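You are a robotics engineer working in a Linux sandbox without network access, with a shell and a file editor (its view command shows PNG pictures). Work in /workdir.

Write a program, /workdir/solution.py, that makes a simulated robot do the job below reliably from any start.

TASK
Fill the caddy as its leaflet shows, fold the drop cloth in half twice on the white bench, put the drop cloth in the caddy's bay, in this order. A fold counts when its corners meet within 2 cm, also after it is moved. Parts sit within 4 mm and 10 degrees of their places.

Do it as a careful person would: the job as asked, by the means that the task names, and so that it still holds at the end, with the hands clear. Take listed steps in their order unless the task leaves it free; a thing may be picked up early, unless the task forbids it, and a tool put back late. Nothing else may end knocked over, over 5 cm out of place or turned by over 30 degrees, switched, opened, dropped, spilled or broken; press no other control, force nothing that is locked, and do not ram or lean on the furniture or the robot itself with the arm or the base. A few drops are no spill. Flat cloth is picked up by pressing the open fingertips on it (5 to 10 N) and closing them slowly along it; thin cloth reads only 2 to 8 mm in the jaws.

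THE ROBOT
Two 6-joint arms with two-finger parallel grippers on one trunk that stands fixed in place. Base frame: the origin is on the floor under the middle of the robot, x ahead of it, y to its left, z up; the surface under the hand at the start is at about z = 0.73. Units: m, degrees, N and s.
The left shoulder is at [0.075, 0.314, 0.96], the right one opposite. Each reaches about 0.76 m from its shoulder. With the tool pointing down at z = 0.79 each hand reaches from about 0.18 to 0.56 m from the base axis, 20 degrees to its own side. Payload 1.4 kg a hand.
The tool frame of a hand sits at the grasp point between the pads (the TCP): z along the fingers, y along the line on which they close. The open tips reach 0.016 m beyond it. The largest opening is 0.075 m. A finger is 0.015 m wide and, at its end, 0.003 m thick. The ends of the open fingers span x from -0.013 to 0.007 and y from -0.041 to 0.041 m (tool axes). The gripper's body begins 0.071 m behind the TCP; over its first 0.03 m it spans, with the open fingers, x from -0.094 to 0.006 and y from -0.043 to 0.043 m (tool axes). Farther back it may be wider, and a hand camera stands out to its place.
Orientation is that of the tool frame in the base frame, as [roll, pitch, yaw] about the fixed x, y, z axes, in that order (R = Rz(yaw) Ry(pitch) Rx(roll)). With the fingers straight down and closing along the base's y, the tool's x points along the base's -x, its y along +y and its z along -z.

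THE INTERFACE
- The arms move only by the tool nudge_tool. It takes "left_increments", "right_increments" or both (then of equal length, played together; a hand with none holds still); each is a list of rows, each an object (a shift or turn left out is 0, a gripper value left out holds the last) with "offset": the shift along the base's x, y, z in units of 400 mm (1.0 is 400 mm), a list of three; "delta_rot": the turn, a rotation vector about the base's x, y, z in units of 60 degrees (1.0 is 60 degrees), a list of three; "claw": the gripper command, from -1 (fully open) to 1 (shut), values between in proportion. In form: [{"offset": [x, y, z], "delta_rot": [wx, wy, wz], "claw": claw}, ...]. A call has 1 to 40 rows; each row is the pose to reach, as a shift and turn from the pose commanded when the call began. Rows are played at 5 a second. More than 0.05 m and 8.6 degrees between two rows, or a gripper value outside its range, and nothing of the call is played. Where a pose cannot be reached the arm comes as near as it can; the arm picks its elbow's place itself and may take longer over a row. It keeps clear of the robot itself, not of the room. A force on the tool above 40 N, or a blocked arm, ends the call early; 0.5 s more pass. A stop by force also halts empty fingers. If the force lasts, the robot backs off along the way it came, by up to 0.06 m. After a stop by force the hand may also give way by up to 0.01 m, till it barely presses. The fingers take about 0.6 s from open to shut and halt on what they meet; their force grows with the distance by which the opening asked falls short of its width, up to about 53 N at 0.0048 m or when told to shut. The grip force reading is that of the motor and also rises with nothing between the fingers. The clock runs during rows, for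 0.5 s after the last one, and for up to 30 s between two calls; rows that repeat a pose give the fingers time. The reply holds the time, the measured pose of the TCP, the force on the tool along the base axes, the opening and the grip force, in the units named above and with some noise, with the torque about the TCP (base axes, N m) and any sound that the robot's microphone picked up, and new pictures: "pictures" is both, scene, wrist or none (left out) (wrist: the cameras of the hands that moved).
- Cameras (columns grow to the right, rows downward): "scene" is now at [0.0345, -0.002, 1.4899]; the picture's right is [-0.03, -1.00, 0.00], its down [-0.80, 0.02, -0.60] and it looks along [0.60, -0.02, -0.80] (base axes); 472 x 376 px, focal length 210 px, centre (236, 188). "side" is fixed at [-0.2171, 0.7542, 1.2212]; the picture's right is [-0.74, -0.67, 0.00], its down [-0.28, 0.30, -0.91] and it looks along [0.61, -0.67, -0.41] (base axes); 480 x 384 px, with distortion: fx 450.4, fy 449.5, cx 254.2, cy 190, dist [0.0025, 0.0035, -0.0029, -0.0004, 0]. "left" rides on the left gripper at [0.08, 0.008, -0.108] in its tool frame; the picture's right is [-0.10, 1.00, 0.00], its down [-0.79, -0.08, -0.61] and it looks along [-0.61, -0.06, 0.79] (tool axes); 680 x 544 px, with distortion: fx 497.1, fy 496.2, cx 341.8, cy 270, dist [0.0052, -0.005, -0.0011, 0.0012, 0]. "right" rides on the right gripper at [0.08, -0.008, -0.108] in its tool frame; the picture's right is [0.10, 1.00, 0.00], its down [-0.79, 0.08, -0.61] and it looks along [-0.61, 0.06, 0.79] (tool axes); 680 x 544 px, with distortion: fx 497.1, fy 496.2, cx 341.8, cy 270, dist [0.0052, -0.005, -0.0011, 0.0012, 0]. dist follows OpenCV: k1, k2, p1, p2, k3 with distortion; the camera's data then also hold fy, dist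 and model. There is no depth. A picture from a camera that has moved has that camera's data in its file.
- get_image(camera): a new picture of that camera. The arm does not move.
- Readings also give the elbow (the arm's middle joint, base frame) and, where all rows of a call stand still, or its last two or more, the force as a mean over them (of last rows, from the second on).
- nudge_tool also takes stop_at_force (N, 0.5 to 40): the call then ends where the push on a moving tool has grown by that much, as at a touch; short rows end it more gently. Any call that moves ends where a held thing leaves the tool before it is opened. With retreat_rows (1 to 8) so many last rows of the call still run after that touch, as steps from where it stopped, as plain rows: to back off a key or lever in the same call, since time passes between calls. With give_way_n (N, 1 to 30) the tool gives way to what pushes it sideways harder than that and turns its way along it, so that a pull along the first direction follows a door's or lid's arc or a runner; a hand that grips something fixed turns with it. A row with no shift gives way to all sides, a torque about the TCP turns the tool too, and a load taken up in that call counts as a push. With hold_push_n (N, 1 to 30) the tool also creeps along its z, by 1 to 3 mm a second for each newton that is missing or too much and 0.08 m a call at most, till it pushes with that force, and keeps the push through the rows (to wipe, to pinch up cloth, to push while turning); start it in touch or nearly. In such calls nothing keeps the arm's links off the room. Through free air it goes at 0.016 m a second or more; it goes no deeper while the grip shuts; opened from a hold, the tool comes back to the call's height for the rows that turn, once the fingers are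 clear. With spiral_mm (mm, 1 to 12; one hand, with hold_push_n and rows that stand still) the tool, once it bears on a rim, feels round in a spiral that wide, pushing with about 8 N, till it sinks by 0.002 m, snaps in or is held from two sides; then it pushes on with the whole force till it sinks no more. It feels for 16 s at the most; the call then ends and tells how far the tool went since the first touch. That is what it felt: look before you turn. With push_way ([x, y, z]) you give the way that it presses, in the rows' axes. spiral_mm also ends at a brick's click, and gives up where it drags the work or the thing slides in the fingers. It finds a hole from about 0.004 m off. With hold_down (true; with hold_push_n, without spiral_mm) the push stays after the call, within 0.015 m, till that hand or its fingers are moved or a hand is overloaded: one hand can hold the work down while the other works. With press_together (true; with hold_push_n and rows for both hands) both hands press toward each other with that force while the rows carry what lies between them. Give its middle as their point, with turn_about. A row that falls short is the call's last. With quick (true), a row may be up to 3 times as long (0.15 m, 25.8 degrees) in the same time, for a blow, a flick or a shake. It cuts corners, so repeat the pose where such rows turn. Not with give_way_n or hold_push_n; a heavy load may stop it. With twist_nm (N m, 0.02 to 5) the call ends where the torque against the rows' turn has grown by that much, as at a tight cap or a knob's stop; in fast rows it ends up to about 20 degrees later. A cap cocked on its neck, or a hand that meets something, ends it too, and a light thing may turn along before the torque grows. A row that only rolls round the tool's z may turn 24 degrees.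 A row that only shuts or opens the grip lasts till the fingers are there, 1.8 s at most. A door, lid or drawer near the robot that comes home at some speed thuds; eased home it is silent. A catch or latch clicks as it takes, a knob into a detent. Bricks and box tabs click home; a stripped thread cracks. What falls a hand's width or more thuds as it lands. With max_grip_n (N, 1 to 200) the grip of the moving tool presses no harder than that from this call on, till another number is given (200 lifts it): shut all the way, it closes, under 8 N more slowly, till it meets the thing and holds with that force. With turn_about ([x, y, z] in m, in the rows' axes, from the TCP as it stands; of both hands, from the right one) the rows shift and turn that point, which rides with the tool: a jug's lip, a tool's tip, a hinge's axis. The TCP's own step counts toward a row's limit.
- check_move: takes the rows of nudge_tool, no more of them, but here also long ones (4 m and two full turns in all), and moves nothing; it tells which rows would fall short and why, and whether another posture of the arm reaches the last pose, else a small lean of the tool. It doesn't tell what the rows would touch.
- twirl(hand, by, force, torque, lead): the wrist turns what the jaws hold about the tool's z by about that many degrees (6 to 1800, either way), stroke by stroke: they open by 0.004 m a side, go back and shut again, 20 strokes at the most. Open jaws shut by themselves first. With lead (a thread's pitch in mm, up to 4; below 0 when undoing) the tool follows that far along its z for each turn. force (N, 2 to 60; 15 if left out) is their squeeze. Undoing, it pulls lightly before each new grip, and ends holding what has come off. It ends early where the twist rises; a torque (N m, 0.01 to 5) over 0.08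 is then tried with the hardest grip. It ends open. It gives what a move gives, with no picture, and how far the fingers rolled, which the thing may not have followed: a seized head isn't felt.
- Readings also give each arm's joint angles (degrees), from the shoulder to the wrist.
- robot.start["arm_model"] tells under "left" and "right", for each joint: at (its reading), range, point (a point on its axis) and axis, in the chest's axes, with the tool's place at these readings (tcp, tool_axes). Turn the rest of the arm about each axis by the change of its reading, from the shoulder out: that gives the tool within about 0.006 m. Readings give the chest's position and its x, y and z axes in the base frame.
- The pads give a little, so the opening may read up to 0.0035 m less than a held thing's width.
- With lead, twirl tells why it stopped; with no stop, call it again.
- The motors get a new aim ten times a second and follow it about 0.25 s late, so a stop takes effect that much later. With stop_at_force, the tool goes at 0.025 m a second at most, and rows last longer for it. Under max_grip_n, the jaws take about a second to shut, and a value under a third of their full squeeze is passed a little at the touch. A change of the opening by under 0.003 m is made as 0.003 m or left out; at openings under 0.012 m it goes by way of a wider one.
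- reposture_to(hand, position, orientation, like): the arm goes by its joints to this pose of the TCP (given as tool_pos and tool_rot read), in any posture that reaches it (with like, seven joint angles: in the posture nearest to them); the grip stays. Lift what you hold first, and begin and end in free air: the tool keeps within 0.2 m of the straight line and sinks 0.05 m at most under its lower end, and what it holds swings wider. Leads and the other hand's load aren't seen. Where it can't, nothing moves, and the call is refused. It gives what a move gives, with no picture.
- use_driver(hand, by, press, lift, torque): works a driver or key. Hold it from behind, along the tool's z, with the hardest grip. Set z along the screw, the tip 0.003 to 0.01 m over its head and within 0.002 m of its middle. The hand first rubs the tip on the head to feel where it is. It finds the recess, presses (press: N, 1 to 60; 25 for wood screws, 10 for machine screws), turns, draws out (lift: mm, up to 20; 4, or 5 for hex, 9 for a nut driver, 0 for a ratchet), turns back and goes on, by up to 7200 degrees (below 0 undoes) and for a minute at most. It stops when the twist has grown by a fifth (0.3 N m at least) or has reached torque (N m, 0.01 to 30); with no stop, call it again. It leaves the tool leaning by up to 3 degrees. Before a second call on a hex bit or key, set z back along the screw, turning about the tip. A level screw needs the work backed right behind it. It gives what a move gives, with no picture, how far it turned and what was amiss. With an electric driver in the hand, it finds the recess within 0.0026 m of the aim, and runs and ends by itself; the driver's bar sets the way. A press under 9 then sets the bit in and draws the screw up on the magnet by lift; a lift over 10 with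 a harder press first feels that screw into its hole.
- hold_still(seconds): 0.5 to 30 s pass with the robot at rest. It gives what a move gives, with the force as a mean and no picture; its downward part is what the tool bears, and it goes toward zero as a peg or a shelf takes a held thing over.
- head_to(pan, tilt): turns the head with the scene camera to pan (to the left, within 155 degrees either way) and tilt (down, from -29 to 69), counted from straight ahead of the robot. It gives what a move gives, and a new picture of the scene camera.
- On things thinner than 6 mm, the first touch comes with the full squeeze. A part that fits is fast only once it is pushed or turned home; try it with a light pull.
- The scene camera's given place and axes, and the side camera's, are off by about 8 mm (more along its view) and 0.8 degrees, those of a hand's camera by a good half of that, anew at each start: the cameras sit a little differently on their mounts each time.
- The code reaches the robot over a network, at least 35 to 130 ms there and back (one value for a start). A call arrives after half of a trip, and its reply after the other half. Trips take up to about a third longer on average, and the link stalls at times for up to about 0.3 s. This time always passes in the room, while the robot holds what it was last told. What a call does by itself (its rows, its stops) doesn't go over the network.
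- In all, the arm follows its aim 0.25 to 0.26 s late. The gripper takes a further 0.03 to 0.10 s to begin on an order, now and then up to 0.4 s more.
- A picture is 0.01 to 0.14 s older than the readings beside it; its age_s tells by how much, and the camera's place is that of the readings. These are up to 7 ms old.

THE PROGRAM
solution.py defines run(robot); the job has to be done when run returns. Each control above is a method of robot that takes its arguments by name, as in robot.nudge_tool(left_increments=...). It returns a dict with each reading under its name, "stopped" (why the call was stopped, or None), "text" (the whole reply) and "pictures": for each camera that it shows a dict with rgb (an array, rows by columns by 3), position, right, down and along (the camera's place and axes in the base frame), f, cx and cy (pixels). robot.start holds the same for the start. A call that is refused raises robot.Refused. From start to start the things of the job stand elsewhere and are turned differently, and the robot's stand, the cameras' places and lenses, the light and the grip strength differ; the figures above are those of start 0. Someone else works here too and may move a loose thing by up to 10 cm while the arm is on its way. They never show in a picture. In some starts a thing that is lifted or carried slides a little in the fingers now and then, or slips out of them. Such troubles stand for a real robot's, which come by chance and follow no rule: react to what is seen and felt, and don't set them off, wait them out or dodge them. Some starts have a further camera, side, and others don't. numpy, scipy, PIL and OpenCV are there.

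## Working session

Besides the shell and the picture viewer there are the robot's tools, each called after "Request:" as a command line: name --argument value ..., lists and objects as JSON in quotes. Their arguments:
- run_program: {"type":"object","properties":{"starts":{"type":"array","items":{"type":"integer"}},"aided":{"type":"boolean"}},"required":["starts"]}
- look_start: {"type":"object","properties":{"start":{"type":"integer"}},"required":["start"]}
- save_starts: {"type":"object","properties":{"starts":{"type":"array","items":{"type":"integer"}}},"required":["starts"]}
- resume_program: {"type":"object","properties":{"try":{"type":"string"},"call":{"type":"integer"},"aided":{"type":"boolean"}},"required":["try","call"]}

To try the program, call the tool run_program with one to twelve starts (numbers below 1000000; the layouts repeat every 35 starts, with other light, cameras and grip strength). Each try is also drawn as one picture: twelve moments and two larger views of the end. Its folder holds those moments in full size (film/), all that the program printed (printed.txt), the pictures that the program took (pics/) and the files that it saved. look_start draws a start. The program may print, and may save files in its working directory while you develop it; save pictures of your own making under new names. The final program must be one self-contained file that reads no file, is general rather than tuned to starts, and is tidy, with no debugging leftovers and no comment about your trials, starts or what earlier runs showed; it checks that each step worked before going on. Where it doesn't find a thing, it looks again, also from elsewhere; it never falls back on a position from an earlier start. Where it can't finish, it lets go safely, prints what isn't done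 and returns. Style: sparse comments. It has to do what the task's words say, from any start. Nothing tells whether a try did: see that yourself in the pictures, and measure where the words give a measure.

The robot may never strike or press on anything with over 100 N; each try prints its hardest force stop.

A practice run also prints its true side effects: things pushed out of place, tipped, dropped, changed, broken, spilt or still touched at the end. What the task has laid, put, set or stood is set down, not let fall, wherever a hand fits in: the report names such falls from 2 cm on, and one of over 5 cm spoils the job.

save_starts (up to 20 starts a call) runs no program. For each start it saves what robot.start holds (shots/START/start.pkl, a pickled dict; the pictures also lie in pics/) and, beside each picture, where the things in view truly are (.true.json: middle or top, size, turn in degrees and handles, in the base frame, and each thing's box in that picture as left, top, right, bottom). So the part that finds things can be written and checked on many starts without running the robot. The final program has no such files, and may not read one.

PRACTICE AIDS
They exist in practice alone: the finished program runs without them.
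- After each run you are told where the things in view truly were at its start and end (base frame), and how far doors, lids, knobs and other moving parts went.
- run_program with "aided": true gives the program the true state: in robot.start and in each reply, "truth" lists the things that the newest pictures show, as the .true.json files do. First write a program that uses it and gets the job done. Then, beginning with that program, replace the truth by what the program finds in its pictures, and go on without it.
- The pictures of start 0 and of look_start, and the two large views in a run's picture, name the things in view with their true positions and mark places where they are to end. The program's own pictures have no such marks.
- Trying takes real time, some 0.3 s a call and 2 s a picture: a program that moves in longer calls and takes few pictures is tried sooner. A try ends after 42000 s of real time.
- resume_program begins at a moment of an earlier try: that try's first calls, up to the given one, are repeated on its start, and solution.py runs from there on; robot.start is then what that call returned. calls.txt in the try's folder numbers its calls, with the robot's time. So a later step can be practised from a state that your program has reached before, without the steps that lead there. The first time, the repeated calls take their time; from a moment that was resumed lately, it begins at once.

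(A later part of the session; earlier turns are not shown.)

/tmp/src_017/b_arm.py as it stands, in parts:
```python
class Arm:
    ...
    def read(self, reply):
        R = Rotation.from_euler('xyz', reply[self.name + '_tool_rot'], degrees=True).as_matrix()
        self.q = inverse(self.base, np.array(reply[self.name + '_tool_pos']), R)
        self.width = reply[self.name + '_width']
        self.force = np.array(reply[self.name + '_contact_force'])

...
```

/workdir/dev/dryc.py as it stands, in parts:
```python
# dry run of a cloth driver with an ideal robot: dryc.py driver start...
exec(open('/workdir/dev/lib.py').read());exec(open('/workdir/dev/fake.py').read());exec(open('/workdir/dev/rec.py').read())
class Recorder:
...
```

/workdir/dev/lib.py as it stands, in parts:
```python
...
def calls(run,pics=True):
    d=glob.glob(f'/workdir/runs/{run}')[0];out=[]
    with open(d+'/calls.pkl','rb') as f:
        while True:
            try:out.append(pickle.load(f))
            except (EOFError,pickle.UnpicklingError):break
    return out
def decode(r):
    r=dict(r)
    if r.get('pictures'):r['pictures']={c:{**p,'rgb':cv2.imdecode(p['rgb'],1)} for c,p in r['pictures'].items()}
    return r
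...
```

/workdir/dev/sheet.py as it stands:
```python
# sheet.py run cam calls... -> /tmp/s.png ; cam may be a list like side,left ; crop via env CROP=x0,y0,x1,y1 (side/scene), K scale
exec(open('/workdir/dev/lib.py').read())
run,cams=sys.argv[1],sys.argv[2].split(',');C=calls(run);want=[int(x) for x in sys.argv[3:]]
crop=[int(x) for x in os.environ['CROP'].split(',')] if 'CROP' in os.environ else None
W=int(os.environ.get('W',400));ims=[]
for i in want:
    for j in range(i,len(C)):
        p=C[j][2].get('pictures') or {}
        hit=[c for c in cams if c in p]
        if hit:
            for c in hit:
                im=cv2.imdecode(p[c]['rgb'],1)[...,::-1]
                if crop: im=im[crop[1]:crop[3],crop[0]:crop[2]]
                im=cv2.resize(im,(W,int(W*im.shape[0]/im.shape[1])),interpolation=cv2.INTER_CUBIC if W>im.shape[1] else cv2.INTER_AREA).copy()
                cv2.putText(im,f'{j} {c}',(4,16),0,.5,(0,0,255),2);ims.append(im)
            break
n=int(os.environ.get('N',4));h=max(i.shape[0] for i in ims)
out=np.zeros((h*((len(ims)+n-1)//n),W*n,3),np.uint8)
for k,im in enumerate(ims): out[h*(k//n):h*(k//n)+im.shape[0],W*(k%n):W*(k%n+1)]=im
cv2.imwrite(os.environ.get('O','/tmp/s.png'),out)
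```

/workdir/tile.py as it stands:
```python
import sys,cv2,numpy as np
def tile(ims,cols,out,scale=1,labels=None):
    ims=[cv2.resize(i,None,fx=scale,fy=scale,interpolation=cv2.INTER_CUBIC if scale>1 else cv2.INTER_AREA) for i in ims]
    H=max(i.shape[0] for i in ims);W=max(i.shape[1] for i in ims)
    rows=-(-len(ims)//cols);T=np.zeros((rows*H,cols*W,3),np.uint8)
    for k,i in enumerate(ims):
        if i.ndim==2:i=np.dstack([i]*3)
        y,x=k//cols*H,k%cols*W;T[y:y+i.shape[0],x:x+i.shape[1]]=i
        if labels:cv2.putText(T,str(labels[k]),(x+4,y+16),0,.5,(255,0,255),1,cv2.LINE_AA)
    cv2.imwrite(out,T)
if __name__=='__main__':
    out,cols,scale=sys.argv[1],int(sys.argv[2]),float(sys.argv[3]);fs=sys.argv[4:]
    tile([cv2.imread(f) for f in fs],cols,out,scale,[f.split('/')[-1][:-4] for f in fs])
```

Request:
run_program --starts '[1,2,3,5,7,8,12,13,15,16]' --aided true

```text
start 1: the program ran to its end; ended at 247 s after 112 calls; force stops 0; side effects: none; picture: runs/025_start1/film.png
truly, at the start (base frame, m): paint caddy middle [0.388, -0.405, 0.748], turned -81.0 degrees; red paint pot middle [0.282, 0.275, 0.764], turned -7.0 degrees; yellow paint pot middle [0.55, 0.272, 0.745], turned 87.0 degrees; green paint pot middle [0.23, 0.196, 0.764], turned 110.0 degrees; blue paint pot middle [0.359, 0.35, 0.752], turned -53.0 degrees; black paint pot middle [0.302, 0.342, 0.752], turned 129.0 degrees; stencil brush middle [0.475, 0.298, 0.791], turned -90.0 degrees; stencil brush middle [0.475, 0.246, 0.791], turned -90.0 degrees; stencil brush middle [0.475, 0.194, 0.791], turned -90.0 degrees; drop cloth middle [0.395, -0.02, 0.731], its own corners [[0.195, 0.127, 0.731], [0.197, -0.168, 0.731], [0.593, -0.166, 0.731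], [0.593, 0.125, 0.731]], 99% lying open; white bench top [0.495, -0.27, 0.73], turned -90.0 degrees; caddy's bay top [0.442, -0.397, 0.736], turned -81.0 degrees; brown project board middle [0.37, 0.245, 0.745], turned -90.0 degrees; paint caddy leaflet middle [0.714, -0.039, 0.863], turned -90.0 degrees
truly, at the end (base frame, m): paint caddy middle [0.388, -0.405, 0.748], turned -81.0 degrees; red paint pot middle [0.282, 0.275, 0.764], turned -7.0 degrees; yellow paint pot middle [0.55, 0.272, 0.745], turned 87.0 degrees; green paint pot middle [0.23, 0.196, 0.764], turned 110.0 degrees; blue paint pot middle [0.359, 0.35, 0.752], turned -53.0 degrees; black paint pot middle [0.302, 0.342, 0.752], turned 129.0 degrees; stencil brush middle [0.475, 0.298, 0.791], turned -90.0 degrees; stencil brush middle [0.475, 0.246, 0.791], turned -90.0 degrees; stencil brush middle [0.475, 0.194, 0.791], turned -90.0 degrees; drop cloth middle [0.418, -0.441, 0.754], its own corners [[0.368, -0.355, 0.744], [0.362, -0.348, 0.737], [0.365, -0.346, 0.738], [0.37, -0.348, 0.741]], 19% lying open; white bench top [0.495, -0.27, 0.73], turned -90.0 degrees; caddy's bay top [0.442, -0.397, 0.736], turned -81.0 degrees

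start 2: the program ran to its end; ended at 243 s after 117 calls; force stops 0; side effects: none; picture: runs/025_start2/film.png
truly, at the start (base frame, m): paint caddy middle [0.532, -0.352, 0.748], turned -73.0 degrees; red paint pot middle [0.638, 0.333, 0.745], turned 95.0 degrees; yellow paint pot middle [0.51, 0.31, 0.764], turned 71.0 degrees; green paint pot middle [0.354, 0.388, 0.745], turned 7.0 degrees; blue paint pot middle [0.295, 0.261, 0.752], turned -104.0 degrees; white paint pot middle [0.542, 0.205, 0.752], turned -159.0 degrees; black paint pot middle [0.552, 0.422, 0.752], turned 22.0 degrees; stencil brush middle [0.557, 0.351, 0.791], turned -84.0 degrees; stencil brush middle [0.563, 0.3, 0.791], turned -84.0 degrees; stencil brush middle [0.568, 0.248, 0.791], turned -84.0 degrees; drop cloth middle [0.445, 0.03, 0.731], its own corners [[0.245, 0.177, 0.731], [0.247, -0.118, 0.731], [0.643, -0.116, 0.731], [0.643, 0.175, 0.731]], 99% lying open; white bench top [0.545, -0.22, 0.73], turned -90.0 degrees; caddy's bay top [0.585, -0.336, 0.736], turned -73.0 degrees; brown project board middle [0.459, 0.288, 0.745], turned -84.0 degrees
truly, at the end (base frame, m): paint caddy middle [0.532, -0.352, 0.748], turned -73.0 degrees; red paint pot middle [0.638, 0.333, 0.745], turned 95.0 degrees; yellow paint pot middle [0.51, 0.31, 0.764], turned 71.0 degrees; green paint pot middle [0.354, 0.388, 0.745], turned 7.0 degrees; blue paint pot middle [0.295, 0.261, 0.752], turned -104.0 degrees; white paint pot middle [0.542, 0.205, 0.752], turned -159.0 degrees; black paint pot middle [0.552, 0.422, 0.752], turned 22.0 degrees; stencil brush middle [0.557, 0.351, 0.791], turned -84.0 degrees; stencil brush middle [0.563, 0.3, 0.791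], turned -84.0 degrees; stencil brush middle [0.568, 0.248, 0.791], turned -84.0 degrees; drop cloth middle [0.589, -0.367, 0.75], its own corners [[0.531, -0.281, 0.746], [0.505, -0.307, 0.737], [0.536, -0.267, 0.737], [0.54, -0.27, 0.748]], 25% lying open; white bench top [0.545, -0.22, 0.73], turned -90.0 degrees; caddy's bay top [0.585, -0.336, 0.736], turned -73.0 degrees

start 3: the program ran to its end; ended at 195 s after 90 calls; force stops 0; side effects: none; picture: runs/025_start3/film.png
truly, at the start (base frame, m): paint caddy middle [0.483, -0.323, 0.748], turned 82.0 degrees; red paint pot middle [0.518, 0.361, 0.752], turned 51.0 degrees; yellow paint pot middle [0.646, 0.196, 0.752], turned -145.0 degrees; green paint pot middle [0.62, 0.272, 0.752], turned 55.0 degrees; blue paint pot middle [0.488, 0.179, 0.764], turned -91.0 degrees; white paint pot middle [0.393, 0.356, 0.745], turned 176.0 degrees; black paint pot middle [0.305, 0.362, 0.752], turned -56.0 degrees; stencil brush middle [0.543, 0.273, 0.791], turned -94.0 degrees; stencil brush middle [0.539, 0.221, 0.791], turned -94.0 degrees; stencil brush middle [0.535, 0.169, 0.791], turned -94.0 degrees; drop cloth middle [0.495, -0.02, 0.731], its own corners [[0.295, 0.127, 0.731], [0.297, -0.168, 0.731], [0.693, -0.166, 0.731], [0.693, 0.125, 0.731]], 99% lying open; white bench top [0.595, -0.27, 0.73], turned -90.0 degrees; caddy's bay top [0.428, -0.316, 0.736], turned 82.0 degrees; brown project board middle [0.434, 0.229, 0.745], turned -94.0 degrees
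truly, at the end (base frame, m): paint caddy middle [0.483, -0.323, 0.748], turned 82.0 degrees; red paint pot middle [0.518, 0.361, 0.752], turned 51.0 degrees; yellow paint pot middle [0.646, 0.196, 0.752], turned -145.0 degrees; green paint pot middle [0.62, 0.272, 0.752], turned 55.0 degrees; blue paint pot middle [0.488, 0.179, 0.764], turned -91.0 degrees; white paint pot middle [0.393, 0.356, 0.745], turned 176.0 degrees; black paint pot middle [0.305, 0.362, 0.752], turned -56.0 degrees; stencil brush middle [0.543, 0.273, 0.791], turned -94.0 degrees; stencil brush middle [0.539, 0.221, 0.791], turned -94.0 degrees; stencil brush middle [0.535, 0.169, 0.791], turned -94.0 degrees; drop cloth middle [0.484, -0.292, 0.749], its own corners [[0.513, -0.397, 0.744], [0.528, -0.401, 0.737], [0.519, -0.406, 0.737], [0.509, -0.4, 0.742]], 22% lying open; white bench top [0.595, -0.27, 0.73], turned -90.0 degrees; caddy's bay top [0.428, -0.316, 0.736], turned 82.0 degrees

start 5: the program ran to its end; ended at 184 s after 86 calls; force stops 0; side effects: none; picture: runs/025_start5/film.png
truly, at the start (base frame, m): paint caddy middle [0.509, -0.343, 0.748], turned 167.0 degrees; red paint pot middle [0.387, 0.524, 0.752], turned 116.0 degrees; yellow paint pot middle [0.31, 0.499, 0.752], turned -164.0 degrees; green paint pot middle [0.612, 0.471, 0.745], turned -72.0 degrees; blue paint pot middle [0.448, 0.435, 0.764], turned 38.0 degrees; white paint pot middle [0.331, 0.28, 0.753], turned -127.0 degrees; black paint pot middle [0.325, 0.405, 0.764], turned 84.0 degrees; stencil brush middle [0.535, 0.432, 0.791], turned -87.0 degrees; stencil brush middle [0.538, 0.38, 0.791], turned -87.0 degrees; stencil brush middle [0.541, 0.328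, 0.791], turned -87.0 degrees; drop cloth middle [0.445, 0.13, 0.731], its own corners [[0.245, 0.277, 0.731], [0.247, -0.018, 0.731], [0.643, -0.016, 0.731], [0.643, 0.275, 0.731]], 99% lying open; white bench top [0.545, -0.12, 0.73], turned -90.0 degrees; brown project board middle [0.433, 0.375, 0.745], turned -87.0 degrees
truly, at the end (base frame, m): paint caddy middle [0.509, -0.343, 0.748], turned 167.0 degrees; red paint pot middle [0.387, 0.524, 0.752], turned 116.0 degrees; yellow paint pot middle [0.31, 0.499, 0.752], turned -164.0 degrees; green paint pot middle [0.612, 0.471, 0.745], turned -72.0 degrees; blue paint pot middle [0.448, 0.435, 0.764], turned 38.0 degrees; white paint pot middle [0.409, 0.283, 0.752], turned -77.0 degrees; black paint pot middle [0.325, 0.405, 0.764], turned 84.0 degrees; stencil brush middle [0.535, 0.432, 0.791], turned -87.0 degrees; stencil brush middle [0.538, 0.38, 0.791], turned -87.0 degrees; stencil brush middle [0.541, 0.328, 0.791], turned -87.0 degrees; drop cloth middle [0.485, -0.37, 0.746], its own corners [[0.569, -0.318, 0.764], [0.593, -0.329, 0.737], [0.59, -0.342, 0.738], [0.579, -0.343, 0.761]], 21% lying open; white bench top [0.545, -0.12, 0.73], turned -90.0 degrees; caddy's bay top [0.497, -0.396, 0.736], turned 167.0 degrees

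start 7: the program ran to its end; ended at 216 s after 91 calls; force stops 0; side effects: none; picture: runs/025_start7/film.png
truly, at the start (base frame, m): paint caddy middle [0.419, -0.316, 0.748], turned -94.0 degrees; red paint pot middle [0.333, 0.286, 0.764], turned 71.0 degrees; yellow paint pot middle [0.566, 0.276, 0.752], turned 147.0 degrees; green paint pot middle [0.38, 0.372, 0.752], turned 52.0 degrees; blue paint pot middle [0.483, 0.399, 0.752], turned -45.0 degrees; white paint pot middle [0.235, 0.415, 0.752], turned -143.0 degrees; black paint pot middle [0.268, 0.224, 0.764], turned -127.0 degrees; stencil brush middle [0.469, 0.334, 0.791], turned -85.0 degrees; stencil brush middle [0.474, 0.283, 0.791], turned -85.0 degrees; stencil brush middle [0.479, 0.231, 0.791], turned -85.0 degrees; drop cloth middle [0.431, 0.046, 0.732], its own corners [[0.24, 0.199, 0.75], [0.226, -0.092, 0.731], [0.623, -0.109, 0.731], [0.635, 0.181, 0.731]], 100% lying open; white bench top [0.545, -0.22, 0.73], turned -90.0 degrees; caddy's bay top [0.474, -0.319, 0.736], turned -94.0 degrees; brown project board middle [0.369, 0.273, 0.745], turned -85.0 degrees
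truly, at the end (base frame, m): paint caddy middle [0.419, -0.316, 0.748], turned -94.0 degrees; red paint pot middle [0.333, 0.286, 0.764], turned 71.0 degrees; yellow paint pot middle [0.566, 0.276, 0.752], turned 147.0 degrees; green paint pot middle [0.38, 0.372, 0.752], turned 52.0 degrees; blue paint pot middle [0.483, 0.399, 0.752], turned -45.0 degrees; white paint pot middle [0.235, 0.415, 0.752], turned -143.0 degrees; black paint pot middle [0.268, 0.224, 0.764], turned -127.0 degrees; stencil brush middle [0.469, 0.334, 0.791], turned -85.0 degrees; stencil brush middle [0.474, 0.283, 0.791], turned -85.0 degrees; stencil brush middle [0.479, 0.231, 0.791], turned -85.0 degrees; drop cloth middle [0.449, -0.344, 0.748], its own corners [[0.402, -0.249, 0.745], [0.385, -0.242, 0.737], [0.397, -0.24, 0.738], [0.406, -0.243, 0.74]], 24% lying open; white bench top [0.545, -0.22, 0.73], turned -90.0 degrees; caddy's bay top [0.474, -0.319, 0.736], turned -94.0 degrees

start 8: the program ran to its end; ended at 194 s after 85 calls; force stops 0; side effects: none; picture: runs/025_start8/film.png
truly, at the start (base frame, m): paint caddy middle [0.437, -0.273, 0.748], turned -94.0 degrees; red paint pot middle [0.31, 0.425, 0.752], turned -180.0 degrees; yellow paint pot middle [0.407, 0.43, 0.752], turned 80.0 degrees; green paint pot middle [0.593, 0.278, 0.745], turned -83.0 degrees; blue paint pot middle [0.293, 0.256, 0.764], turned 173.0 degrees; white paint pot middle [0.55, 0.4, 0.752], turned -136.0 degrees; black paint pot middle [0.21, 0.289, 0.752], turned -1.0 degrees; stencil brush middle [0.515, 0.341, 0.791], turned -84.0 degrees; stencil brush middle [0.521, 0.29, 0.791], turned -84.0 degrees; stencil brush middle [0.526, 0.238,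 0.791], turned -84.0 degrees; drop cloth middle [0.445, 0.049, 0.731], its own corners [[0.236, 0.182, 0.731], [0.257, -0.112, 0.731], [0.653, -0.083, 0.731], [0.632, 0.206, 0.731]], 100% lying open; caddy's bay top [0.492, -0.277, 0.736], turned -94.0 degrees; brown project board middle [0.416, 0.279, 0.745], turned -84.0 degrees
truly, at the end (base frame, m): paint caddy middle [0.437, -0.273, 0.748], turned -94.0 degrees; red paint pot middle [0.31, 0.425, 0.752], turned -180.0 degrees; yellow paint pot middle [0.407, 0.43, 0.752], turned 80.0 degrees; green paint pot middle [0.593, 0.278, 0.745], turned -83.0 degrees; blue paint pot middle [0.293, 0.256, 0.764], turned 173.0 degrees; white paint pot middle [0.55, 0.4, 0.752], turned -136.0 degrees; black paint pot middle [0.21, 0.289, 0.752], turned -1.0 degrees; stencil brush middle [0.515, 0.341, 0.791], turned -84.0 degrees; stencil brush middle [0.521, 0.29, 0.791], turned -84.0 degrees; stencil brush middle [0.526, 0.238, 0.791], turned -84.0 degrees; drop cloth middle [0.476, -0.248, 0.746], its own corners [[0.416, -0.342, 0.737], [0.409, -0.337, 0.743], [0.415, -0.349, 0.74], [0.411, -0.349, 0.739]], 25% lying open; white bench top [0.545, -0.22, 0.73], turned -90.0 degrees; caddy's bay top [0.492, -0.277, 0.736], turned -94.0 degrees

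start 12: the program ran to its end; ended at 124 s after 71 calls; force stops 0; side effects: drop cloth is still touched; picture: runs/025_start12/film.png
truly, at the start (base frame, m): paint caddy middle [0.463, -0.342, 0.748], turned -95.0 degrees; red paint pot middle [0.3, 0.4, 0.752], turned 131.0 degrees; yellow paint pot middle [0.246, 0.281, 0.764], turned 99.0 degrees; green paint pot middle [0.268, 0.222, 0.764], turned -112.0 degrees; blue paint pot middle [0.575, 0.367, 0.752], turned 54.0 degrees; white paint pot middle [0.485, 0.413, 0.752], turned -81.0 degrees; black paint pot middle [0.553, 0.236, 0.752], turned -104.0 degrees; stencil brush middle [0.487, 0.341, 0.791], turned -87.0 degrees; stencil brush middle [0.49, 0.289, 0.791], turned -87.0 degrees; stencil brush middle [0.493, 0.237, 0.791], turned -87.0 degrees; drop cloth middle [0.445, 0.03, 0.731], its own corners [[0.245, 0.177, 0.731], [0.247, -0.118, 0.731], [0.643, -0.116, 0.731], [0.643, 0.175, 0.731]], 99% lying open; white bench top [0.545, -0.22, 0.73], turned -90.0 degrees; caddy's bay top [0.518, -0.347, 0.736], turned -95.0 degrees; brown project board middle [0.385, 0.283, 0.745], turned -87.0 degrees
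truly, at the end (base frame, m): paint caddy middle [0.463, -0.342, 0.748], turned -95.0 degrees; red paint pot middle [0.3, 0.4, 0.752], turned 131.0 degrees; yellow paint pot middle [0.246, 0.281, 0.764], turned 99.0 degrees; green paint pot middle [0.268, 0.222, 0.764], turned -112.0 degrees; blue paint pot middle [0.575, 0.367, 0.752], turned 54.0 degrees; white paint pot middle [0.485, 0.413, 0.752], turned -81.0 degrees; black paint pot middle [0.553, 0.236, 0.752], turned -104.0 degrees; stencil brush middle [0.487, 0.341, 0.791], turned -87.0 degrees; stencil brush middle [0.49, 0.289, 0.791], turned -87.0 degrees; stencil brush middle [0.493, 0.237, 0.791], turned -87.0 degrees; drop cloth middle [0.376, 0.053, 0.807], its own corners [[0.34, 0.094, 0.759], [0.347, 0.078, 0.756], [0.362, 0.059, 0.744], [0.352, 0.078, 0.747]], 13% lying open; white bench top [0.545, -0.22, 0.73], turned -90.0 degrees; caddy's bay top [0.518, -0.347, 0.736], turned -95.0 degrees; brown project board middle [0.385, 0.283, 0.745], turned -87.0 degrees; paint caddy leaflet middle [0.771, 0.034, 0.863], turned -90.0 degrees
ERR

start 13: the program ran to its end; ended at 188 s after 87 calls; force stops 0; side effects: none; picture: runs/025_start13/film.png
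truly, at the start (base frame, m): paint caddy middle [0.467, -0.285, 0.748], turned -172.0 degrees; red paint pot middle [0.314, 0.478, 0.752], turned 119.0 degrees; yellow paint pot middle [0.387, 0.371, 0.764], turned -169.0 degrees; green paint pot middle [0.574, 0.453, 0.752], turned -55.0 degrees; blue paint pot middle [0.566, 0.374, 0.752], turned -176.0 degrees; white paint pot middle [0.475, 0.53, 0.752], turned -91.0 degrees; black paint pot middle [0.427, 0.317, 0.764], turned -116.0 degrees; stencil brush middle [0.486, 0.424, 0.791], turned -94.0 degrees; stencil brush middle [0.483, 0.372, 0.791], turned -94.0 degrees; stencil brush middle [0.479, 0.32, 0.791], turned -94.0 degrees; drop cloth middle [0.445, 0.13, 0.731], its own corners [[0.245, 0.277, 0.731], [0.247, -0.018, 0.731], [0.643, -0.016, 0.731], [0.643, 0.275, 0.731]], 99% lying open; white bench top [0.545, -0.12, 0.73], turned -90.0 degrees; caddy's bay top [0.474, -0.34, 0.736], turned -172.0 degrees; brown project board middle [0.378, 0.38, 0.745], turned -94.0 degrees
truly, at the end (base frame, m): paint caddy middle [0.467, -0.285, 0.748], turned -172.0 degrees; red paint pot middle [0.314, 0.478, 0.752], turned 119.0 degrees; yellow paint pot middle [0.387, 0.371, 0.764], turned -169.0 degrees; green paint pot middle [0.574, 0.453, 0.752], turned -55.0 degrees; blue paint pot middle [0.566, 0.374, 0.752], turned -176.0 degrees; white paint pot middle [0.475, 0.53, 0.752], turned -91.0 degrees; black paint pot middle [0.427, 0.317, 0.764], turned -116.0 degrees; stencil brush middle [0.486, 0.424, 0.791], turned -94.0 degrees; stencil brush middle [0.483, 0.372, 0.791], turned -94.0 degrees; stencil brush middle [0.479, 0.32, 0.791], turned -94.0 degrees; drop cloth middle [0.454, -0.358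, 0.741], its own corners [[0.54, -0.43, 0.737], [0.539, -0.439, 0.743], [0.544, -0.436, 0.741], [0.546, -0.426, 0.739]], 26% lying open; white bench top [0.545, -0.12, 0.73], turned -90.0 degrees; caddy's bay top [0.474, -0.34, 0.736], turned -172.0 degrees; brown project board middle [0.378, 0.38, 0.745], turned -94.0 degrees

start 15: the program ran to its end; ended at 149 s after 81 calls; force stops 0; side effects: drop cloth is still touched; picture: runs/025_start15/film.png
truly, at the start (base frame, m): paint caddy middle [0.398, -0.405, 0.748], turned 14.0 degrees; red paint pot middle [0.582, 0.341, 0.745], turned 93.0 degrees; yellow paint pot middle [0.458, 0.252, 0.764], turned 102.0 degrees; green paint pot middle [0.354, 0.42, 0.752], turned -46.0 degrees; blue paint pot middle [0.591, 0.286, 0.752], turned 74.0 degrees; white paint pot middle [0.467, 0.431, 0.752], turned -70.0 degrees; black paint pot middle [0.412, 0.223, 0.764], turned -72.0 degrees; stencil brush middle [0.497, 0.347, 0.791], turned -85.0 degrees; stencil brush middle [0.502, 0.295, 0.791], turned -85.0 degrees; stencil brush middle [0.506, 0.243, 0.791], turned -85.0 degrees; drop cloth middle [0.445, 0.03, 0.731], its own corners [[0.245, 0.177, 0.731], [0.247, -0.118, 0.731], [0.643, -0.116, 0.731], [0.643, 0.175, 0.731]], 99% lying open; white bench top [0.545, -0.22, 0.73], turned -90.0 degrees; caddy's bay top [0.385, -0.351, 0.736], turned 14.0 degrees; brown project board middle [0.397, 0.286, 0.745], turned -85.0 degrees
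truly, at the end (base frame, m): paint caddy middle [0.398, -0.405, 0.748], turned 14.0 degrees; red paint pot middle [0.582, 0.341, 0.745], turned 93.0 degrees; yellow paint pot middle [0.458, 0.252, 0.764], turned 102.0 degrees; green paint pot middle [0.354, 0.42, 0.752], turned -46.0 degrees; blue paint pot middle [0.591, 0.286, 0.752], turned 74.0 degrees; white paint pot middle [0.467, 0.431, 0.752], turned -70.0 degrees; black paint pot middle [0.412, 0.223, 0.764], turned -72.0 degrees; stencil brush middle [0.497, 0.347, 0.791], turned -85.0 degrees; stencil brush middle [0.502, 0.295, 0.791], turned -85.0 degrees; stencil brush middle [0.506, 0.243, 0.791], turned -85.0 degrees; drop cloth middle [0.462, 0.02, 0.743], its own corners [[0.352, -0.017, 0.731], [0.347, -0.023, 0.733], [0.395, -0.058, 0.735], [0.433, 0.039, 0.731]], 27% lying open; brown project board middle [0.397, 0.286, 0.745], turned -85.0 degrees; paint caddy leaflet middle [0.76, 0.026, 0.863], turned -87.0 degrees; tile collage leaflet middle [0.614, 0.08, 0.508], turned -90.0 degrees
ERR

start 16: the program ran to its end; ended at 99 s after 55 calls; force stops 0; side effects: drop cloth is still touched; picture: runs/025_start16/film.png
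truly, at the start (base frame, m): paint caddy middle [0.483, -0.393, 0.748], turned 79.0 degrees; red paint pot middle [0.581, 0.352, 0.752], turned 19.0 degrees; yellow paint pot middle [0.272, 0.334, 0.752], turned 32.0 degrees; green paint pot middle [0.412, 0.368, 0.752], turned 144.0 degrees; blue paint pot middle [0.596, 0.193, 0.752], turned -18.0 degrees; white paint pot middle [0.401, 0.254, 0.764], turned 37.0 degrees; black paint pot middle [0.237, 0.202, 0.764], turned -17.0 degrees; stencil brush middle [0.474, 0.279, 0.791], turned -95.0 degrees; stencil brush middle [0.47, 0.227, 0.791], turned -95.0 degrees; stencil brush middle [0.466, 0.176, 0.791], turned -95.0 degrees; drop cloth middle [0.445, -0.02, 0.731], its own corners [[0.245, 0.127, 0.731], [0.247, -0.168, 0.731], [0.643, -0.166, 0.731], [0.643, 0.125, 0.731]], 99% lying open; white bench top [0.545, -0.27, 0.73], turned -90.0 degrees; caddy's bay top [0.429, -0.383, 0.736], turned 79.0 degrees; brown project board middle [0.365, 0.236, 0.745], turned -95.0 degrees
truly, at the end (base frame, m): paint caddy middle [0.483, -0.393, 0.748], turned 79.0 degrees; red paint pot middle [0.581, 0.352, 0.752], turned 19.0 degrees; yellow paint pot middle [0.272, 0.334, 0.752], turned 32.0 degrees; green paint pot middle [0.412, 0.368, 0.752], turned 144.0 degrees; blue paint pot middle [0.596, 0.193, 0.752], turned -18.0 degrees; white paint pot middle [0.401, 0.254, 0.764], turned 37.0 degrees; black paint pot middle [0.237, 0.202, 0.764], turned -17.0 degrees; stencil brush middle [0.474, 0.279, 0.791], turned -95.0 degrees; stencil brush middle [0.47, 0.227, 0.791], turned -95.0 degrees; stencil brush middle [0.466, 0.176, 0.791], turned -95.0 degrees; drop cloth middle [0.384, -0.168, 0.781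], its own corners [[0.287, -0.162, 0.733], [0.299, -0.182, 0.736], [0.298, -0.184, 0.731], [0.303, -0.163, 0.735]], 14% lying open; white bench top [0.545, -0.27, 0.73], turned -90.0 degrees; caddy's bay top [0.429, -0.383, 0.736], turned 79.0 degrees; paint caddy leaflet middle [0.765, 0.046, 0.863], turned -85.0 degrees; brown project board middle [0.365, 0.236, 0.745], turned -95.0 degrees
ERR
```

```bash
cd /workdir; for s in 1 2 3 5 7 8 12 13 15 16; do echo "-- $s"; grep -E ">>|Error|Trouble:" runs/025_start$s/log.txt | grep -v "bay cost\|>> astride\|>> laid\|>> K " | sed 's/^ *>> //; s/np.float64//' | cut -c1-150; done
```

```text
-- 1
FOLD1 [[-6,0],[-1,0]]
pressed off [1,0,2] slope 0 lean 25
nipped left w 0.0048 z 6 stops 0
B (0.042, 12, False, 0.012) top [20,17] bottom [19,17] now [[-7,-1],[-1,0]]
smoothed [[-6,0],[-1,0]] lengths [297,297]
pressed off [1,0,2] slope 0 lean 25
nipped left w 0.0048 z 5 stops 1
B (0.042, 12, False, 0.012) top [16,20] bottom [15,20] now [[-7,-1],[-1,0]]
pressed off [-1,0,0] slope 0 lean 25
nipped right w 0.0019 z 5 stops 0
FOLD2 17 [[11,2,-2],[-5,0,4],[-6,-1,2],[1,-1,-2]] z 1
flap ((55.0), 0.004, 0.016, 0.02, 42) L 136 20 [[2,0,9],[-4,-17,16],[-5,-19,13],[0,-9,7]]
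HELD 11 w 0.0042 [[22,5,-9],[20,-3,-16],[23,1,-15],[24,3,-10]]
hang w 0.0042 11 [[-1,-4,-5],[-2,3,4],[2,3,2],[2,-1,-3]] z 255
BENCH got 47 16 [[0,2,-9],[2,1,7],[-1,-2,5],[-1,-2,-3]] z 8
hang w 0.0038 20 [[0,-8,-9],[-3,6,6],[2,3,3],[2,0,-2]] z 308
BAY got 33 12 [[6,1,4],[-2,-4,-3],[-3,-1,-2],[-1,4,1]] z 7
in bay [[-52,-66,14],[-60,-71,7],[-62,-67,8],[-59,-63,11]]
-- 2
FOLD1 [[-2,3],[-4,3]]
pressed off [1,1,1] slope 0 lean 25
nipped left w 0.0022 z 6 stops 0
B (0.046, 12, True, 0.012) top [23,17] bottom [2,4] now [[-16,-19],[-12,16]]
smoothed [[-16,-17],[-12,16]] lengths [264,297]
pressed off [-3,1,1] slope 0 lean 25
nipped left w 0.0031 z 7 stops 0
B (0.046, 12, True, 0.012) top [21,14] bottom [21,14] now [[-15,-16],[-12,16]]
pressed off [-1,2,-1] slope 0 lean 25
nipped right w 0.0017 z 6 stops 0
FOLD2 35 [[10,4,-9],[-2,4,6],[-16,-5,12],[8,-3,-9]] z 1
flap ((45.0), 0.004, 0.014, 0.018, 42) L 122 35 [[3,9,2],[-1,4,18],[-9,-18,20],[9,4,1]]
HELD 33 w 0.0039 [[37,7,-11],[29,-12,-25],[45,-24,-20],[33,1,-6]]
hang w 0.0039 58 [[9,-17,-4],[-13,12,12],[-15,26,-2],[20,-21,-5]] z 252
BENCH got 44 35 [[5,7,-7],[7,12,13],[-8,-6,5],[-3,-13,-9]] z 1
hang w 0.0039 55 [[-8,-17,0],[-4,17,16],[18,24,0],[-6,-24,-17]] z 300
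BAY got 33 52 [[1,3,4],[18,-30,-5],[-11,12,-5],[-7,15,6]] z 7
in bay [[-69,-33,16],[-52,-66,7],[-81,-25,7],[-77,-22,18]]
-- 3
FOLD1 [[-4,2],[-5,3]]
pressed off [-1,0,1] slope 0 lean 25
nipped left w 0.0029 z 5 stops 1
B (0.046, 9, False, 0.014) top [23,18] bottom [21,17] now [[-6,0],[-4,4]]
pressed off [1,3,-2] slope 0 lean 25
nipped right w 0.0026 z 3 stops 1
FOLD2 26 [[15,5,-2],[-3,1,3],[-10,-3,2],[-2,-3,-2]] z 1
flap ((55.0), 0.014, 0.02, 0.022, 48) L 137 26 [[-4,-2,18],[-7,-24,26],[-7,-27,20],[-3,-19,15]]
HELD 19 w 0.0044 [[24,12,-23],[24,-5,-28],[29,-7,-24],[29,8,-17]]
hang w 0.0044 16 [[6,2,1],[-5,-5,5],[-7,-1,-1],[5,4,-5]] z 248
BENCH got 45 16 [[-2,3,-6],[7,3,6],[-1,-4,5],[-4,-2,-6]] z 25
hang w 0.0039 20 [[0,9,-6],[6,-1,8],[-1,-8,5],[-4,1,-6]] z 320
BAY got 17 20 [[3,5,4],[1,-11,-3],[-5,-2,-3],[0,8,2]] z 7
in bay [[-69,-95,14],[-71,-110,7],[-77,-102,7],[-72,-91,12]]
-- 5
FOLD1 [[-6,2],[-4,1]]
pressed off [0,0,1] slope 0 lean 25
nipped left w 0.0033 z 5 stops 0
B (0.043, 15, True, 0.011) top [21,16] bottom [17,16] now [[-8,-1],[-4,0]]
pressed off [-1,1,-2] slope 0 lean 25
nipped right w 0.0023 z 5 stops 0
FOLD2 13 [[6,3,-3],[-5,2,3],[-4,-2,1],[4,-2,-1]] z 1
flap ((45.0), 0.012, 0.018, 0.02, 48) L 136 14 [[4,4,8],[0,-4,16],[-2,-9,10],[4,-2,8]]
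HELD 22 w 0.0046 [[31,18,-12],[29,-2,-23],[34,3,-20],[33,7,-11]]
hang w 0.0046 17 [[8,4,-2],[-3,-4,8],[-6,-1,-2],[0,1,-5]] z 241
BENCH got 45 24 [[-1,2,-11],[7,3,12],[-3,-2,4],[-3,-2,-6]] z 8
hang w 0.0040 32 [[18,-5,0],[-7,-5,8],[-13,2,2],[2,8,-10]] z 312
BAY got 19 41 [[17,-11,14],[-9,-6,-13],[-9,7,-12],[1,11,11]] z 7
in bay [[-52,-93,34],[-78,-88,7],[-78,-75,8],[-67,-71,31]]
-- 7
FOLD1 [[-7,-1],[-3,0]]
pressed off [3,0,1] slope 0 lean 26
nipped left w 0.0061 z 8 stops 0
B (0.044, 9, True, 0.015) top [17,19] bottom [17,19] now [[-7,-1],[-3,0]]
pressed off [-1,0,3] slope 0 lean 25
nipped right w 0.0029 z 11 stops 0
FOLD2 16 [[11,-1,-2],[-2,7,2],[-5,0,1],[-4,-6,-2]] z 1
flap ((55.0), 0.004, 0.016, 0.02, 42) L 135 15 [[-2,-6,5],[-11,-14,15],[-10,-17,9],[-4,-19,4]]
HELD 23 w 0.0048 [[28,14,-16],[27,-5,-29],[32,-8,-22],[33,-5,-13]]
hang w 0.0048 23 [[3,-10,-4],[-9,5,9],[0,6,1],[5,0,-7]] z 245
BENCH got 47 21 [[0,-1,-9],[4,5,11],[-2,-1,4],[-2,-3,-5]] z 12
hang w 0.0048 23 [[3,-6,-10],[-6,-1,11],[-1,5,5],[4,2,-5]] z 304
BAY got 28 21 [[5,5,5],[-1,-13,-3],[-3,-1,-2],[-1,8,0]] z 7
in bay [[-66,-77,15],[-72,-94,7],[-75,-82,8],[-72,-73,10]]
-- 8
FOLD1 [[-5,2],[-4,2]]
pressed off [1,0,2] slope 0 lean 25
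nipped left w 0.003 z 6 stops 0
B (0.042, 12, False, 0.012) top [15,22] bottom [14,22] now [[-6,0],[-2,1]]
pressed off [0,0,0] slope 0 lean 25
nipped right w 0.0018 z 5 stops 0
FOLD2 20 [[13,2,-2],[-4,-1,3],[-6,-2,0],[-3,1,-2]] z 1
flap ((45.0), 0.004, 0.014, 0.018, 42) L 133 23 [[6,11,4],[2,-5,14],[-2,-10,8],[-1,-3,6]]
HELD 21 w 0.0046 [[29,11,-7],[25,-6,-18],[32,-7,-18],[34,-1,-16]]
hang w 0.0046 17 [[-2,-5,-9],[-7,3,5],[4,2,3],[4,0,2]] z 248
BENCH got 47 18 [[3,-2,-9],[5,1,8],[-4,-1,2],[-4,2,0]] z 5
hang w 0.0039 16 [[1,0,-9],[7,-1,6],[-4,-1,1],[-4,3,3]] z 312
BAY got 22 14 [[3,-3,-3],[7,4,3],[-5,-3,0],[-5,1,-1]] z 7
in bay [[71,-68,7],[67,-75,13],[78,-68,10],[78,-72,9]]
-- 12
FOLD1 [[-7,3],[-4,1]]
pressed off [-1,1,1] slope 0 lean 25
nipped left w 0.0028 z 8 stops 0
B (0.046, 12, True, 0.012) top [22,41] bottom [22,25] now [[-7,3],[-7,17]]
smoothed [[-6,2],[-8,15]] lengths [283,296]
pressed off [2,0,1] slope 0 lean 25
nipped left w 0.0022 z 6 stops 0
B (0.046, 12, True, 0.012) top [17,20] bottom [18,24] now [[-7,3],[-4,11]]
pressed off [0,3,0] slope 0 lean 25
nipped right w 0.0 z 3 stops 0
<run_path>.Trouble: lost
-- 13
FOLD1 [[-7,2],[-3,1]]
pressed off [0,0,0] slope 0 lean 25
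nipped left w 0.0027 z 4 stops 0
B (0.046, 9, False, 0.014) top [21,19] bottom [19,19] now [[-6,-1],[-2,1]]
pressed off [0,-3,-1] slope 0 lean 25
nipped right w 0.0018 z 13 stops 0
FOLD2 25 [[16,2,-2],[-2,2,2],[-9,1,1],[-5,-4,-1]] z 1
flap ((45.0), 0.012, 0.018, 0.02, 48) L 134 27 [[8,6,14],[-1,-13,29],[-6,-16,22],[1,-14,14]]
HELD 19 w 0.0045 [[14,4,-13],[9,1,-28],[20,2,-26],[21,3,-14]]
hang w 0.0040 19 [[5,-3,-5],[0,-2,11],[-5,4,3],[0,1,-8]] z 247
BENCH got 45 19 [[-1,-4,-7],[8,7,3],[-2,1,6],[-5,-5,-3]] z 25
hang w 0.0040 19 [[-2,0,-7],[6,-8,5],[1,3,5],[-5,5,-4]] z 314
BAY got 28 15 [[2,-3,-3],[4,6,3],[-1,3,1],[-5,-6,-1]] z 7
in bay [[-53,98,7],[-51,107,13],[-56,105,11],[-59,95,9]]
-- 15
FOLD1 [[-6,2],[-3,1]]
pressed off [-3,-1,0] slope 0 lean 24
nipped left w 0.0023 z 7 stops 0
B (0.043, 15, True, 0.011) top [24,14] bottom [16,13] now [[-8,-6],[-4,2]]
smoothed [[-10,-5],[-4,2]] lengths [291,297]
pressed off [-1,1,0] slope 0 lean 25
nipped left w 0.0023 z 6 stops 1
B (0.043, 15, True, 0.011) top [14,17] bottom [12,17] now [[-9,-7],[-4,2]]
pressed off [0,2,0] slope 0 lean 25
nipped right w 0.0027 z 7 stops 0
FOLD2 106 [[-10,28,-1],[-17,31,1],[-38,-24,3],[66,-35,-1]] z 1
<run_path>.Trouble: fold 2 too bad
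-- 16
FOLD1 [[-7,3],[-4,3]]
pressed off [1,0,0] slope 0 lean 25
nipped left w 0.0032 z 5 stops 0
B (0.044, 9, True, 0.015) top [18,20] bottom [16,16] now [[-7,1],[-4,7]]
pressed off [0,0,-2] slope 0 lean 22
nipped right w 0.0011 z 1 stops 0
FOLD2 25 [[9,11,-1],[-9,-4,2],[-11,-3,-3],[11,-5,1]] z 1
<run_path>.Trouble: no way
```

```bash
cd /workdir; grep -E "CLOTH|astride|laid|over right|hang" runs/025_start1/log.txt | cut -c1-40 | tr '\n' ';'; echo;  grep -E "CLOTH" runs/025_start5/log.txt | cut -c1-30 | tr '\n' ';'; echo; grep -E "CLOTH" runs/025_start7/log.txt | cut -c1-30 | tr '\n' ';'; W=420 N=4 python dev/sheet.py 025_start7 right 45 55 57 59 61 63 66 70 73 78 82 89
```

```text
7 over right p [ 0.4023 -0.1487  0.7541];   CLOTH arc 13 t 27 [[0.373, 0.126, 0.7;   CLOTH arc 15 t 32 [[0.407, 0.212, 0.7;   CLOTH arc 17 t 34 [[0.402, 0.208, 0.7;   CLOTH arc 19 t 39 [[0.471, 0.156, 0.7;   CLOTH FOLD1 23 t 43 [[0.47, 0.156, 0.;   CLOTH B 33 t 65 [[0.447, 0.153, 0.732;   CLOTH smooth 47 t 101 [[0.469, 0.161,;   CLOTH B 58 t 118 [[0.451, 0.158, 0.73;62 over right p [ 0.4686 -0.0711  0.7558;   CLOTH arc 68 t 139 [[0.357, 0.067, 0.;   CLOTH arc 70 t 143 [[0.324, -0.048, 0;   CLOTH arc 72 t 146 [[0.325, -0.042, 0;   CLOTH arc 74 t 149 [[0.348, -0.011, 0;   CLOTH FOLD2 77 t 152 [[0.347, -0.011,;   CLOTH flap 81 t 164 [[0.348, -0.021, ;84 astride right p [ 0.3687 -0.0126  0.7;   CLOTH astride 85 t 168 [[0.348, -0.02;   >> astride [[2,0,9],[-4,-17,16],[-5,-;   CLOTH held 88 t 172 [[0.348, -0.022, ;94 hang right p [ 0.1608 -0.6754  0.9935;   CLOTH hang w 0.0042 95 t 191 [[0.151,;   >> hang w 0.0042 11 [[-1,-4,-5],[-2,3;97 over right p [0.5497 0.066  0.9549] p;98 laid right p [0.3776 0.0107 0.7505] p;   CLOTH laid w 0.0038 99 t 210 [[0.387,;   >> laid w 0.0038 15 [[-1,-3,-7],[4,1,;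   CLOTH BENCH got 47 101 t 211 [[0.377,;103 hang right p [0.4438 0.0313 1.0474] ;   CLOTH hang w 0.0038 104 t 219 [[0.439;   >> hang w 0.0038 20 [[0,-8,-9],[-3,6,;106 over right p [ 0.5413 -0.4393  0.953;107 laid right p [ 0.3822 -0.3694  0.760;   CLOTH laid w 0.0042 108 t 240 [[0.391;   >> laid w 0.0042 15 [[8,4,-1],[-4,-5,;   CLOTH BAY got 33 111 t 243 [[0.368, -;
   CLOTH arc 12 t 27 [[0.436, ;   CLOTH arc 14 t 32 [[0.408, ;   CLOTH arc 16 t 34 [[0.415, ;   CLOTH arc 18 t 38 [[0.454, ;   CLOTH FOLD1 22 t 42 [[0.454;   CLOTH B 35 t 63 [[0.422, 0.;   CLOTH arc 45 t 86 [[0.337, ;   CLOTH arc 47 t 90 [[0.33, -;   CLOTH arc 49 t 92 [[0.324, ;   CLOTH arc 51 t 96 [[0.349, ;   CLOTH FOLD2 54 t 100 [[0.34;   CLOTH flap 58 t 110 [[0.35,;   CLOTH astride 62 t 114 [[0.;   CLOTH held 65 t 127 [[0.346;   CLOTH hang w 0.0046 71 t 14;   CLOTH laid w 0.0046 74 t 15;   CLOTH BENCH got 45 76 t 155;   CLOTH hang w 0.0040 79 t 16;   CLOTH laid w 0.0040 82 t 17;   CLOTH BAY got 19 85 t 179 [;
   CLOTH arc 11 t 27 [[0.425, ;   CLOTH arc 13 t 32 [[0.418, ;   CLOTH arc 15 t 34 [[0.422, ;   CLOTH arc 17 t 38 [[0.458, ;   CLOTH FOLD1 21 t 42 [[0.46,;   CLOTH B 35 t 74 [[0.444, 0.;   CLOTH arc 47 t 97 [[0.359, ;   CLOTH arc 49 t 101 [[0.345,;   CLOTH arc 51 t 104 [[0.35, ;   CLOTH arc 53 t 107 [[0.366,;   CLOTH FOLD2 56 t 110 [[0.36;   CLOTH flap 60 t 121 [[0.364;   CLOTH astride 64 t 126 [[0.;   CLOTH held 67 t 134 [[0.362;   CLOTH hang w 0.0048 74 t 15;   CLOTH laid w 0.0048 78 t 17;   CLOTH BENCH got 47 80 t 171;   CLOTH hang w 0.0048 83 t 18;   CLOTH laid w 0.0051 87 t 20;   CLOTH BAY got 28 90 t 212 [;
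```

View /tmp/s.png

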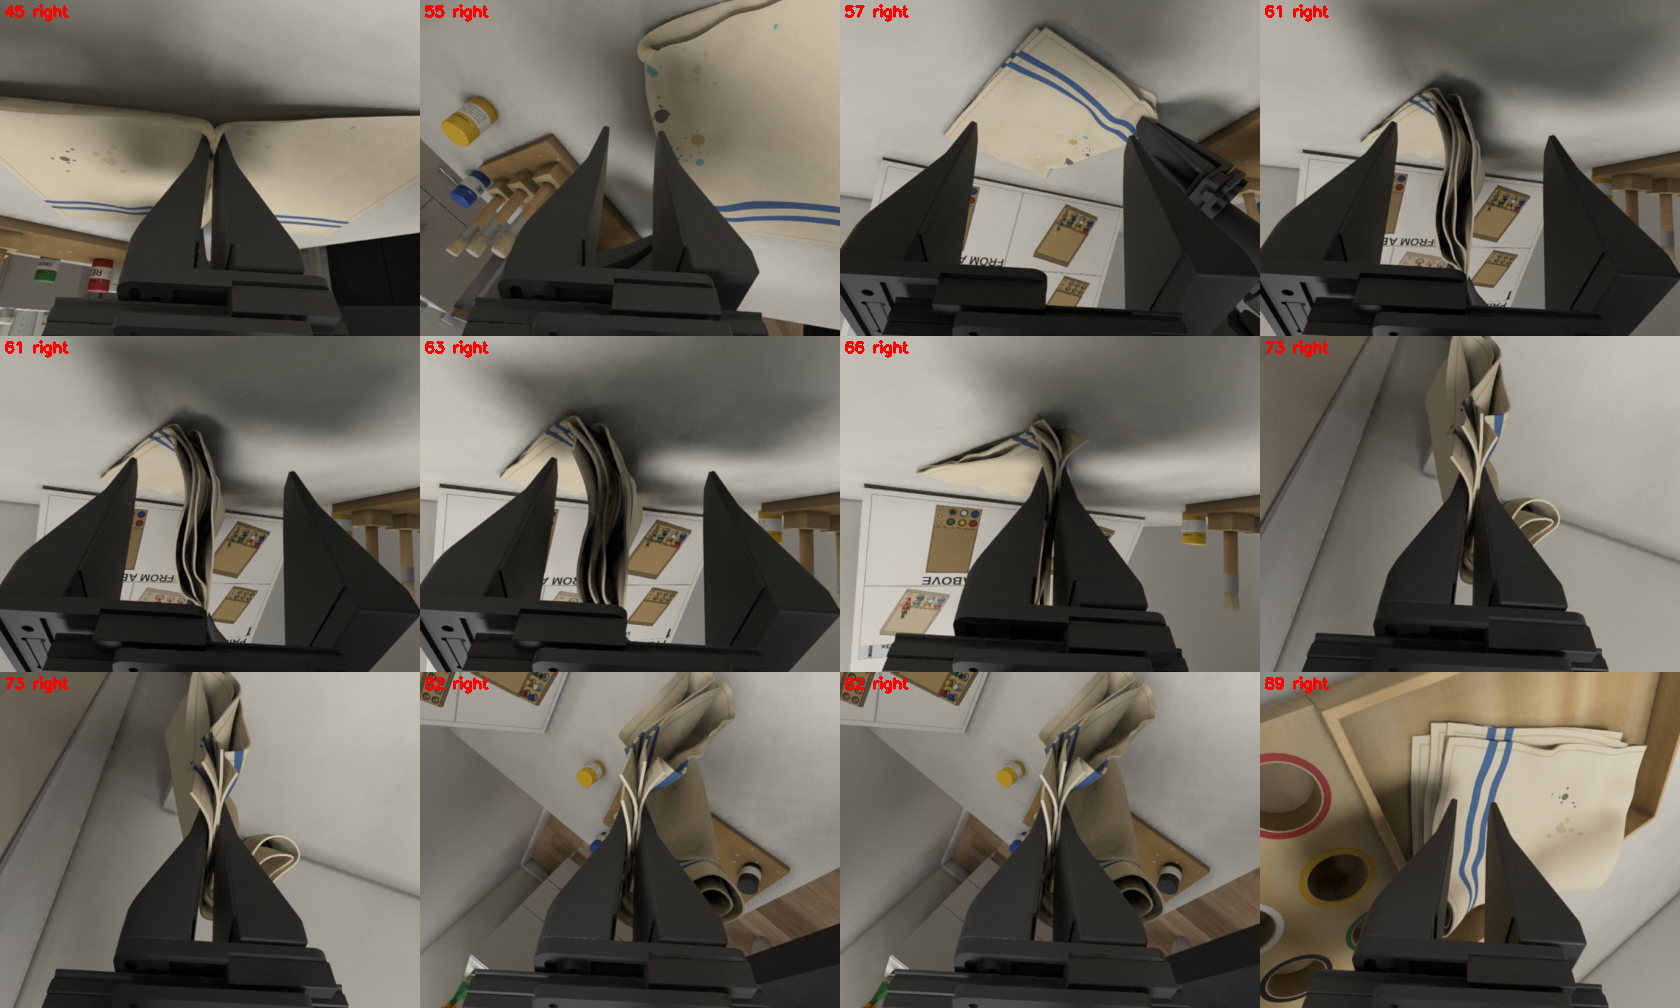

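```bash
cd /workdir; cat > /tmp/e.py <<'E'
exec(open('/workdir/dev/lib.py').read())
run=sys.argv[1];ims=[]
for s in sys.argv[2:]:
    C=calls(f'{run}_start{s}')
    got=[c[2]['pictures']['right'] for c in C if 'right' in (c[2].get('pictures') or {})]
    for p in got[-2:][::-1][:int(os.environ.get('K',2))]:
        im=cv2.imdecode(p['rgb'],1)[...,::-1][:400];im=cv2.resize(im,(450,265),interpolation=cv2.INTER_AREA).copy();cv2.putText(im,s,(4,16),0,.6,(0,0,255),2);ims.append(im)
n=4;ims+=[ims[0]*0]*(-len(ims)%n);cv2.imwrite('/tmp/s.png',np.vstack([np.hstack(ims[i:i+n]) for i in range(0,len(ims),n)]))
E
cp /tmp/e.py dev/ends.py; python dev/ends.py 025 1 3 5 7 8 13
```

```text
(no output)
```

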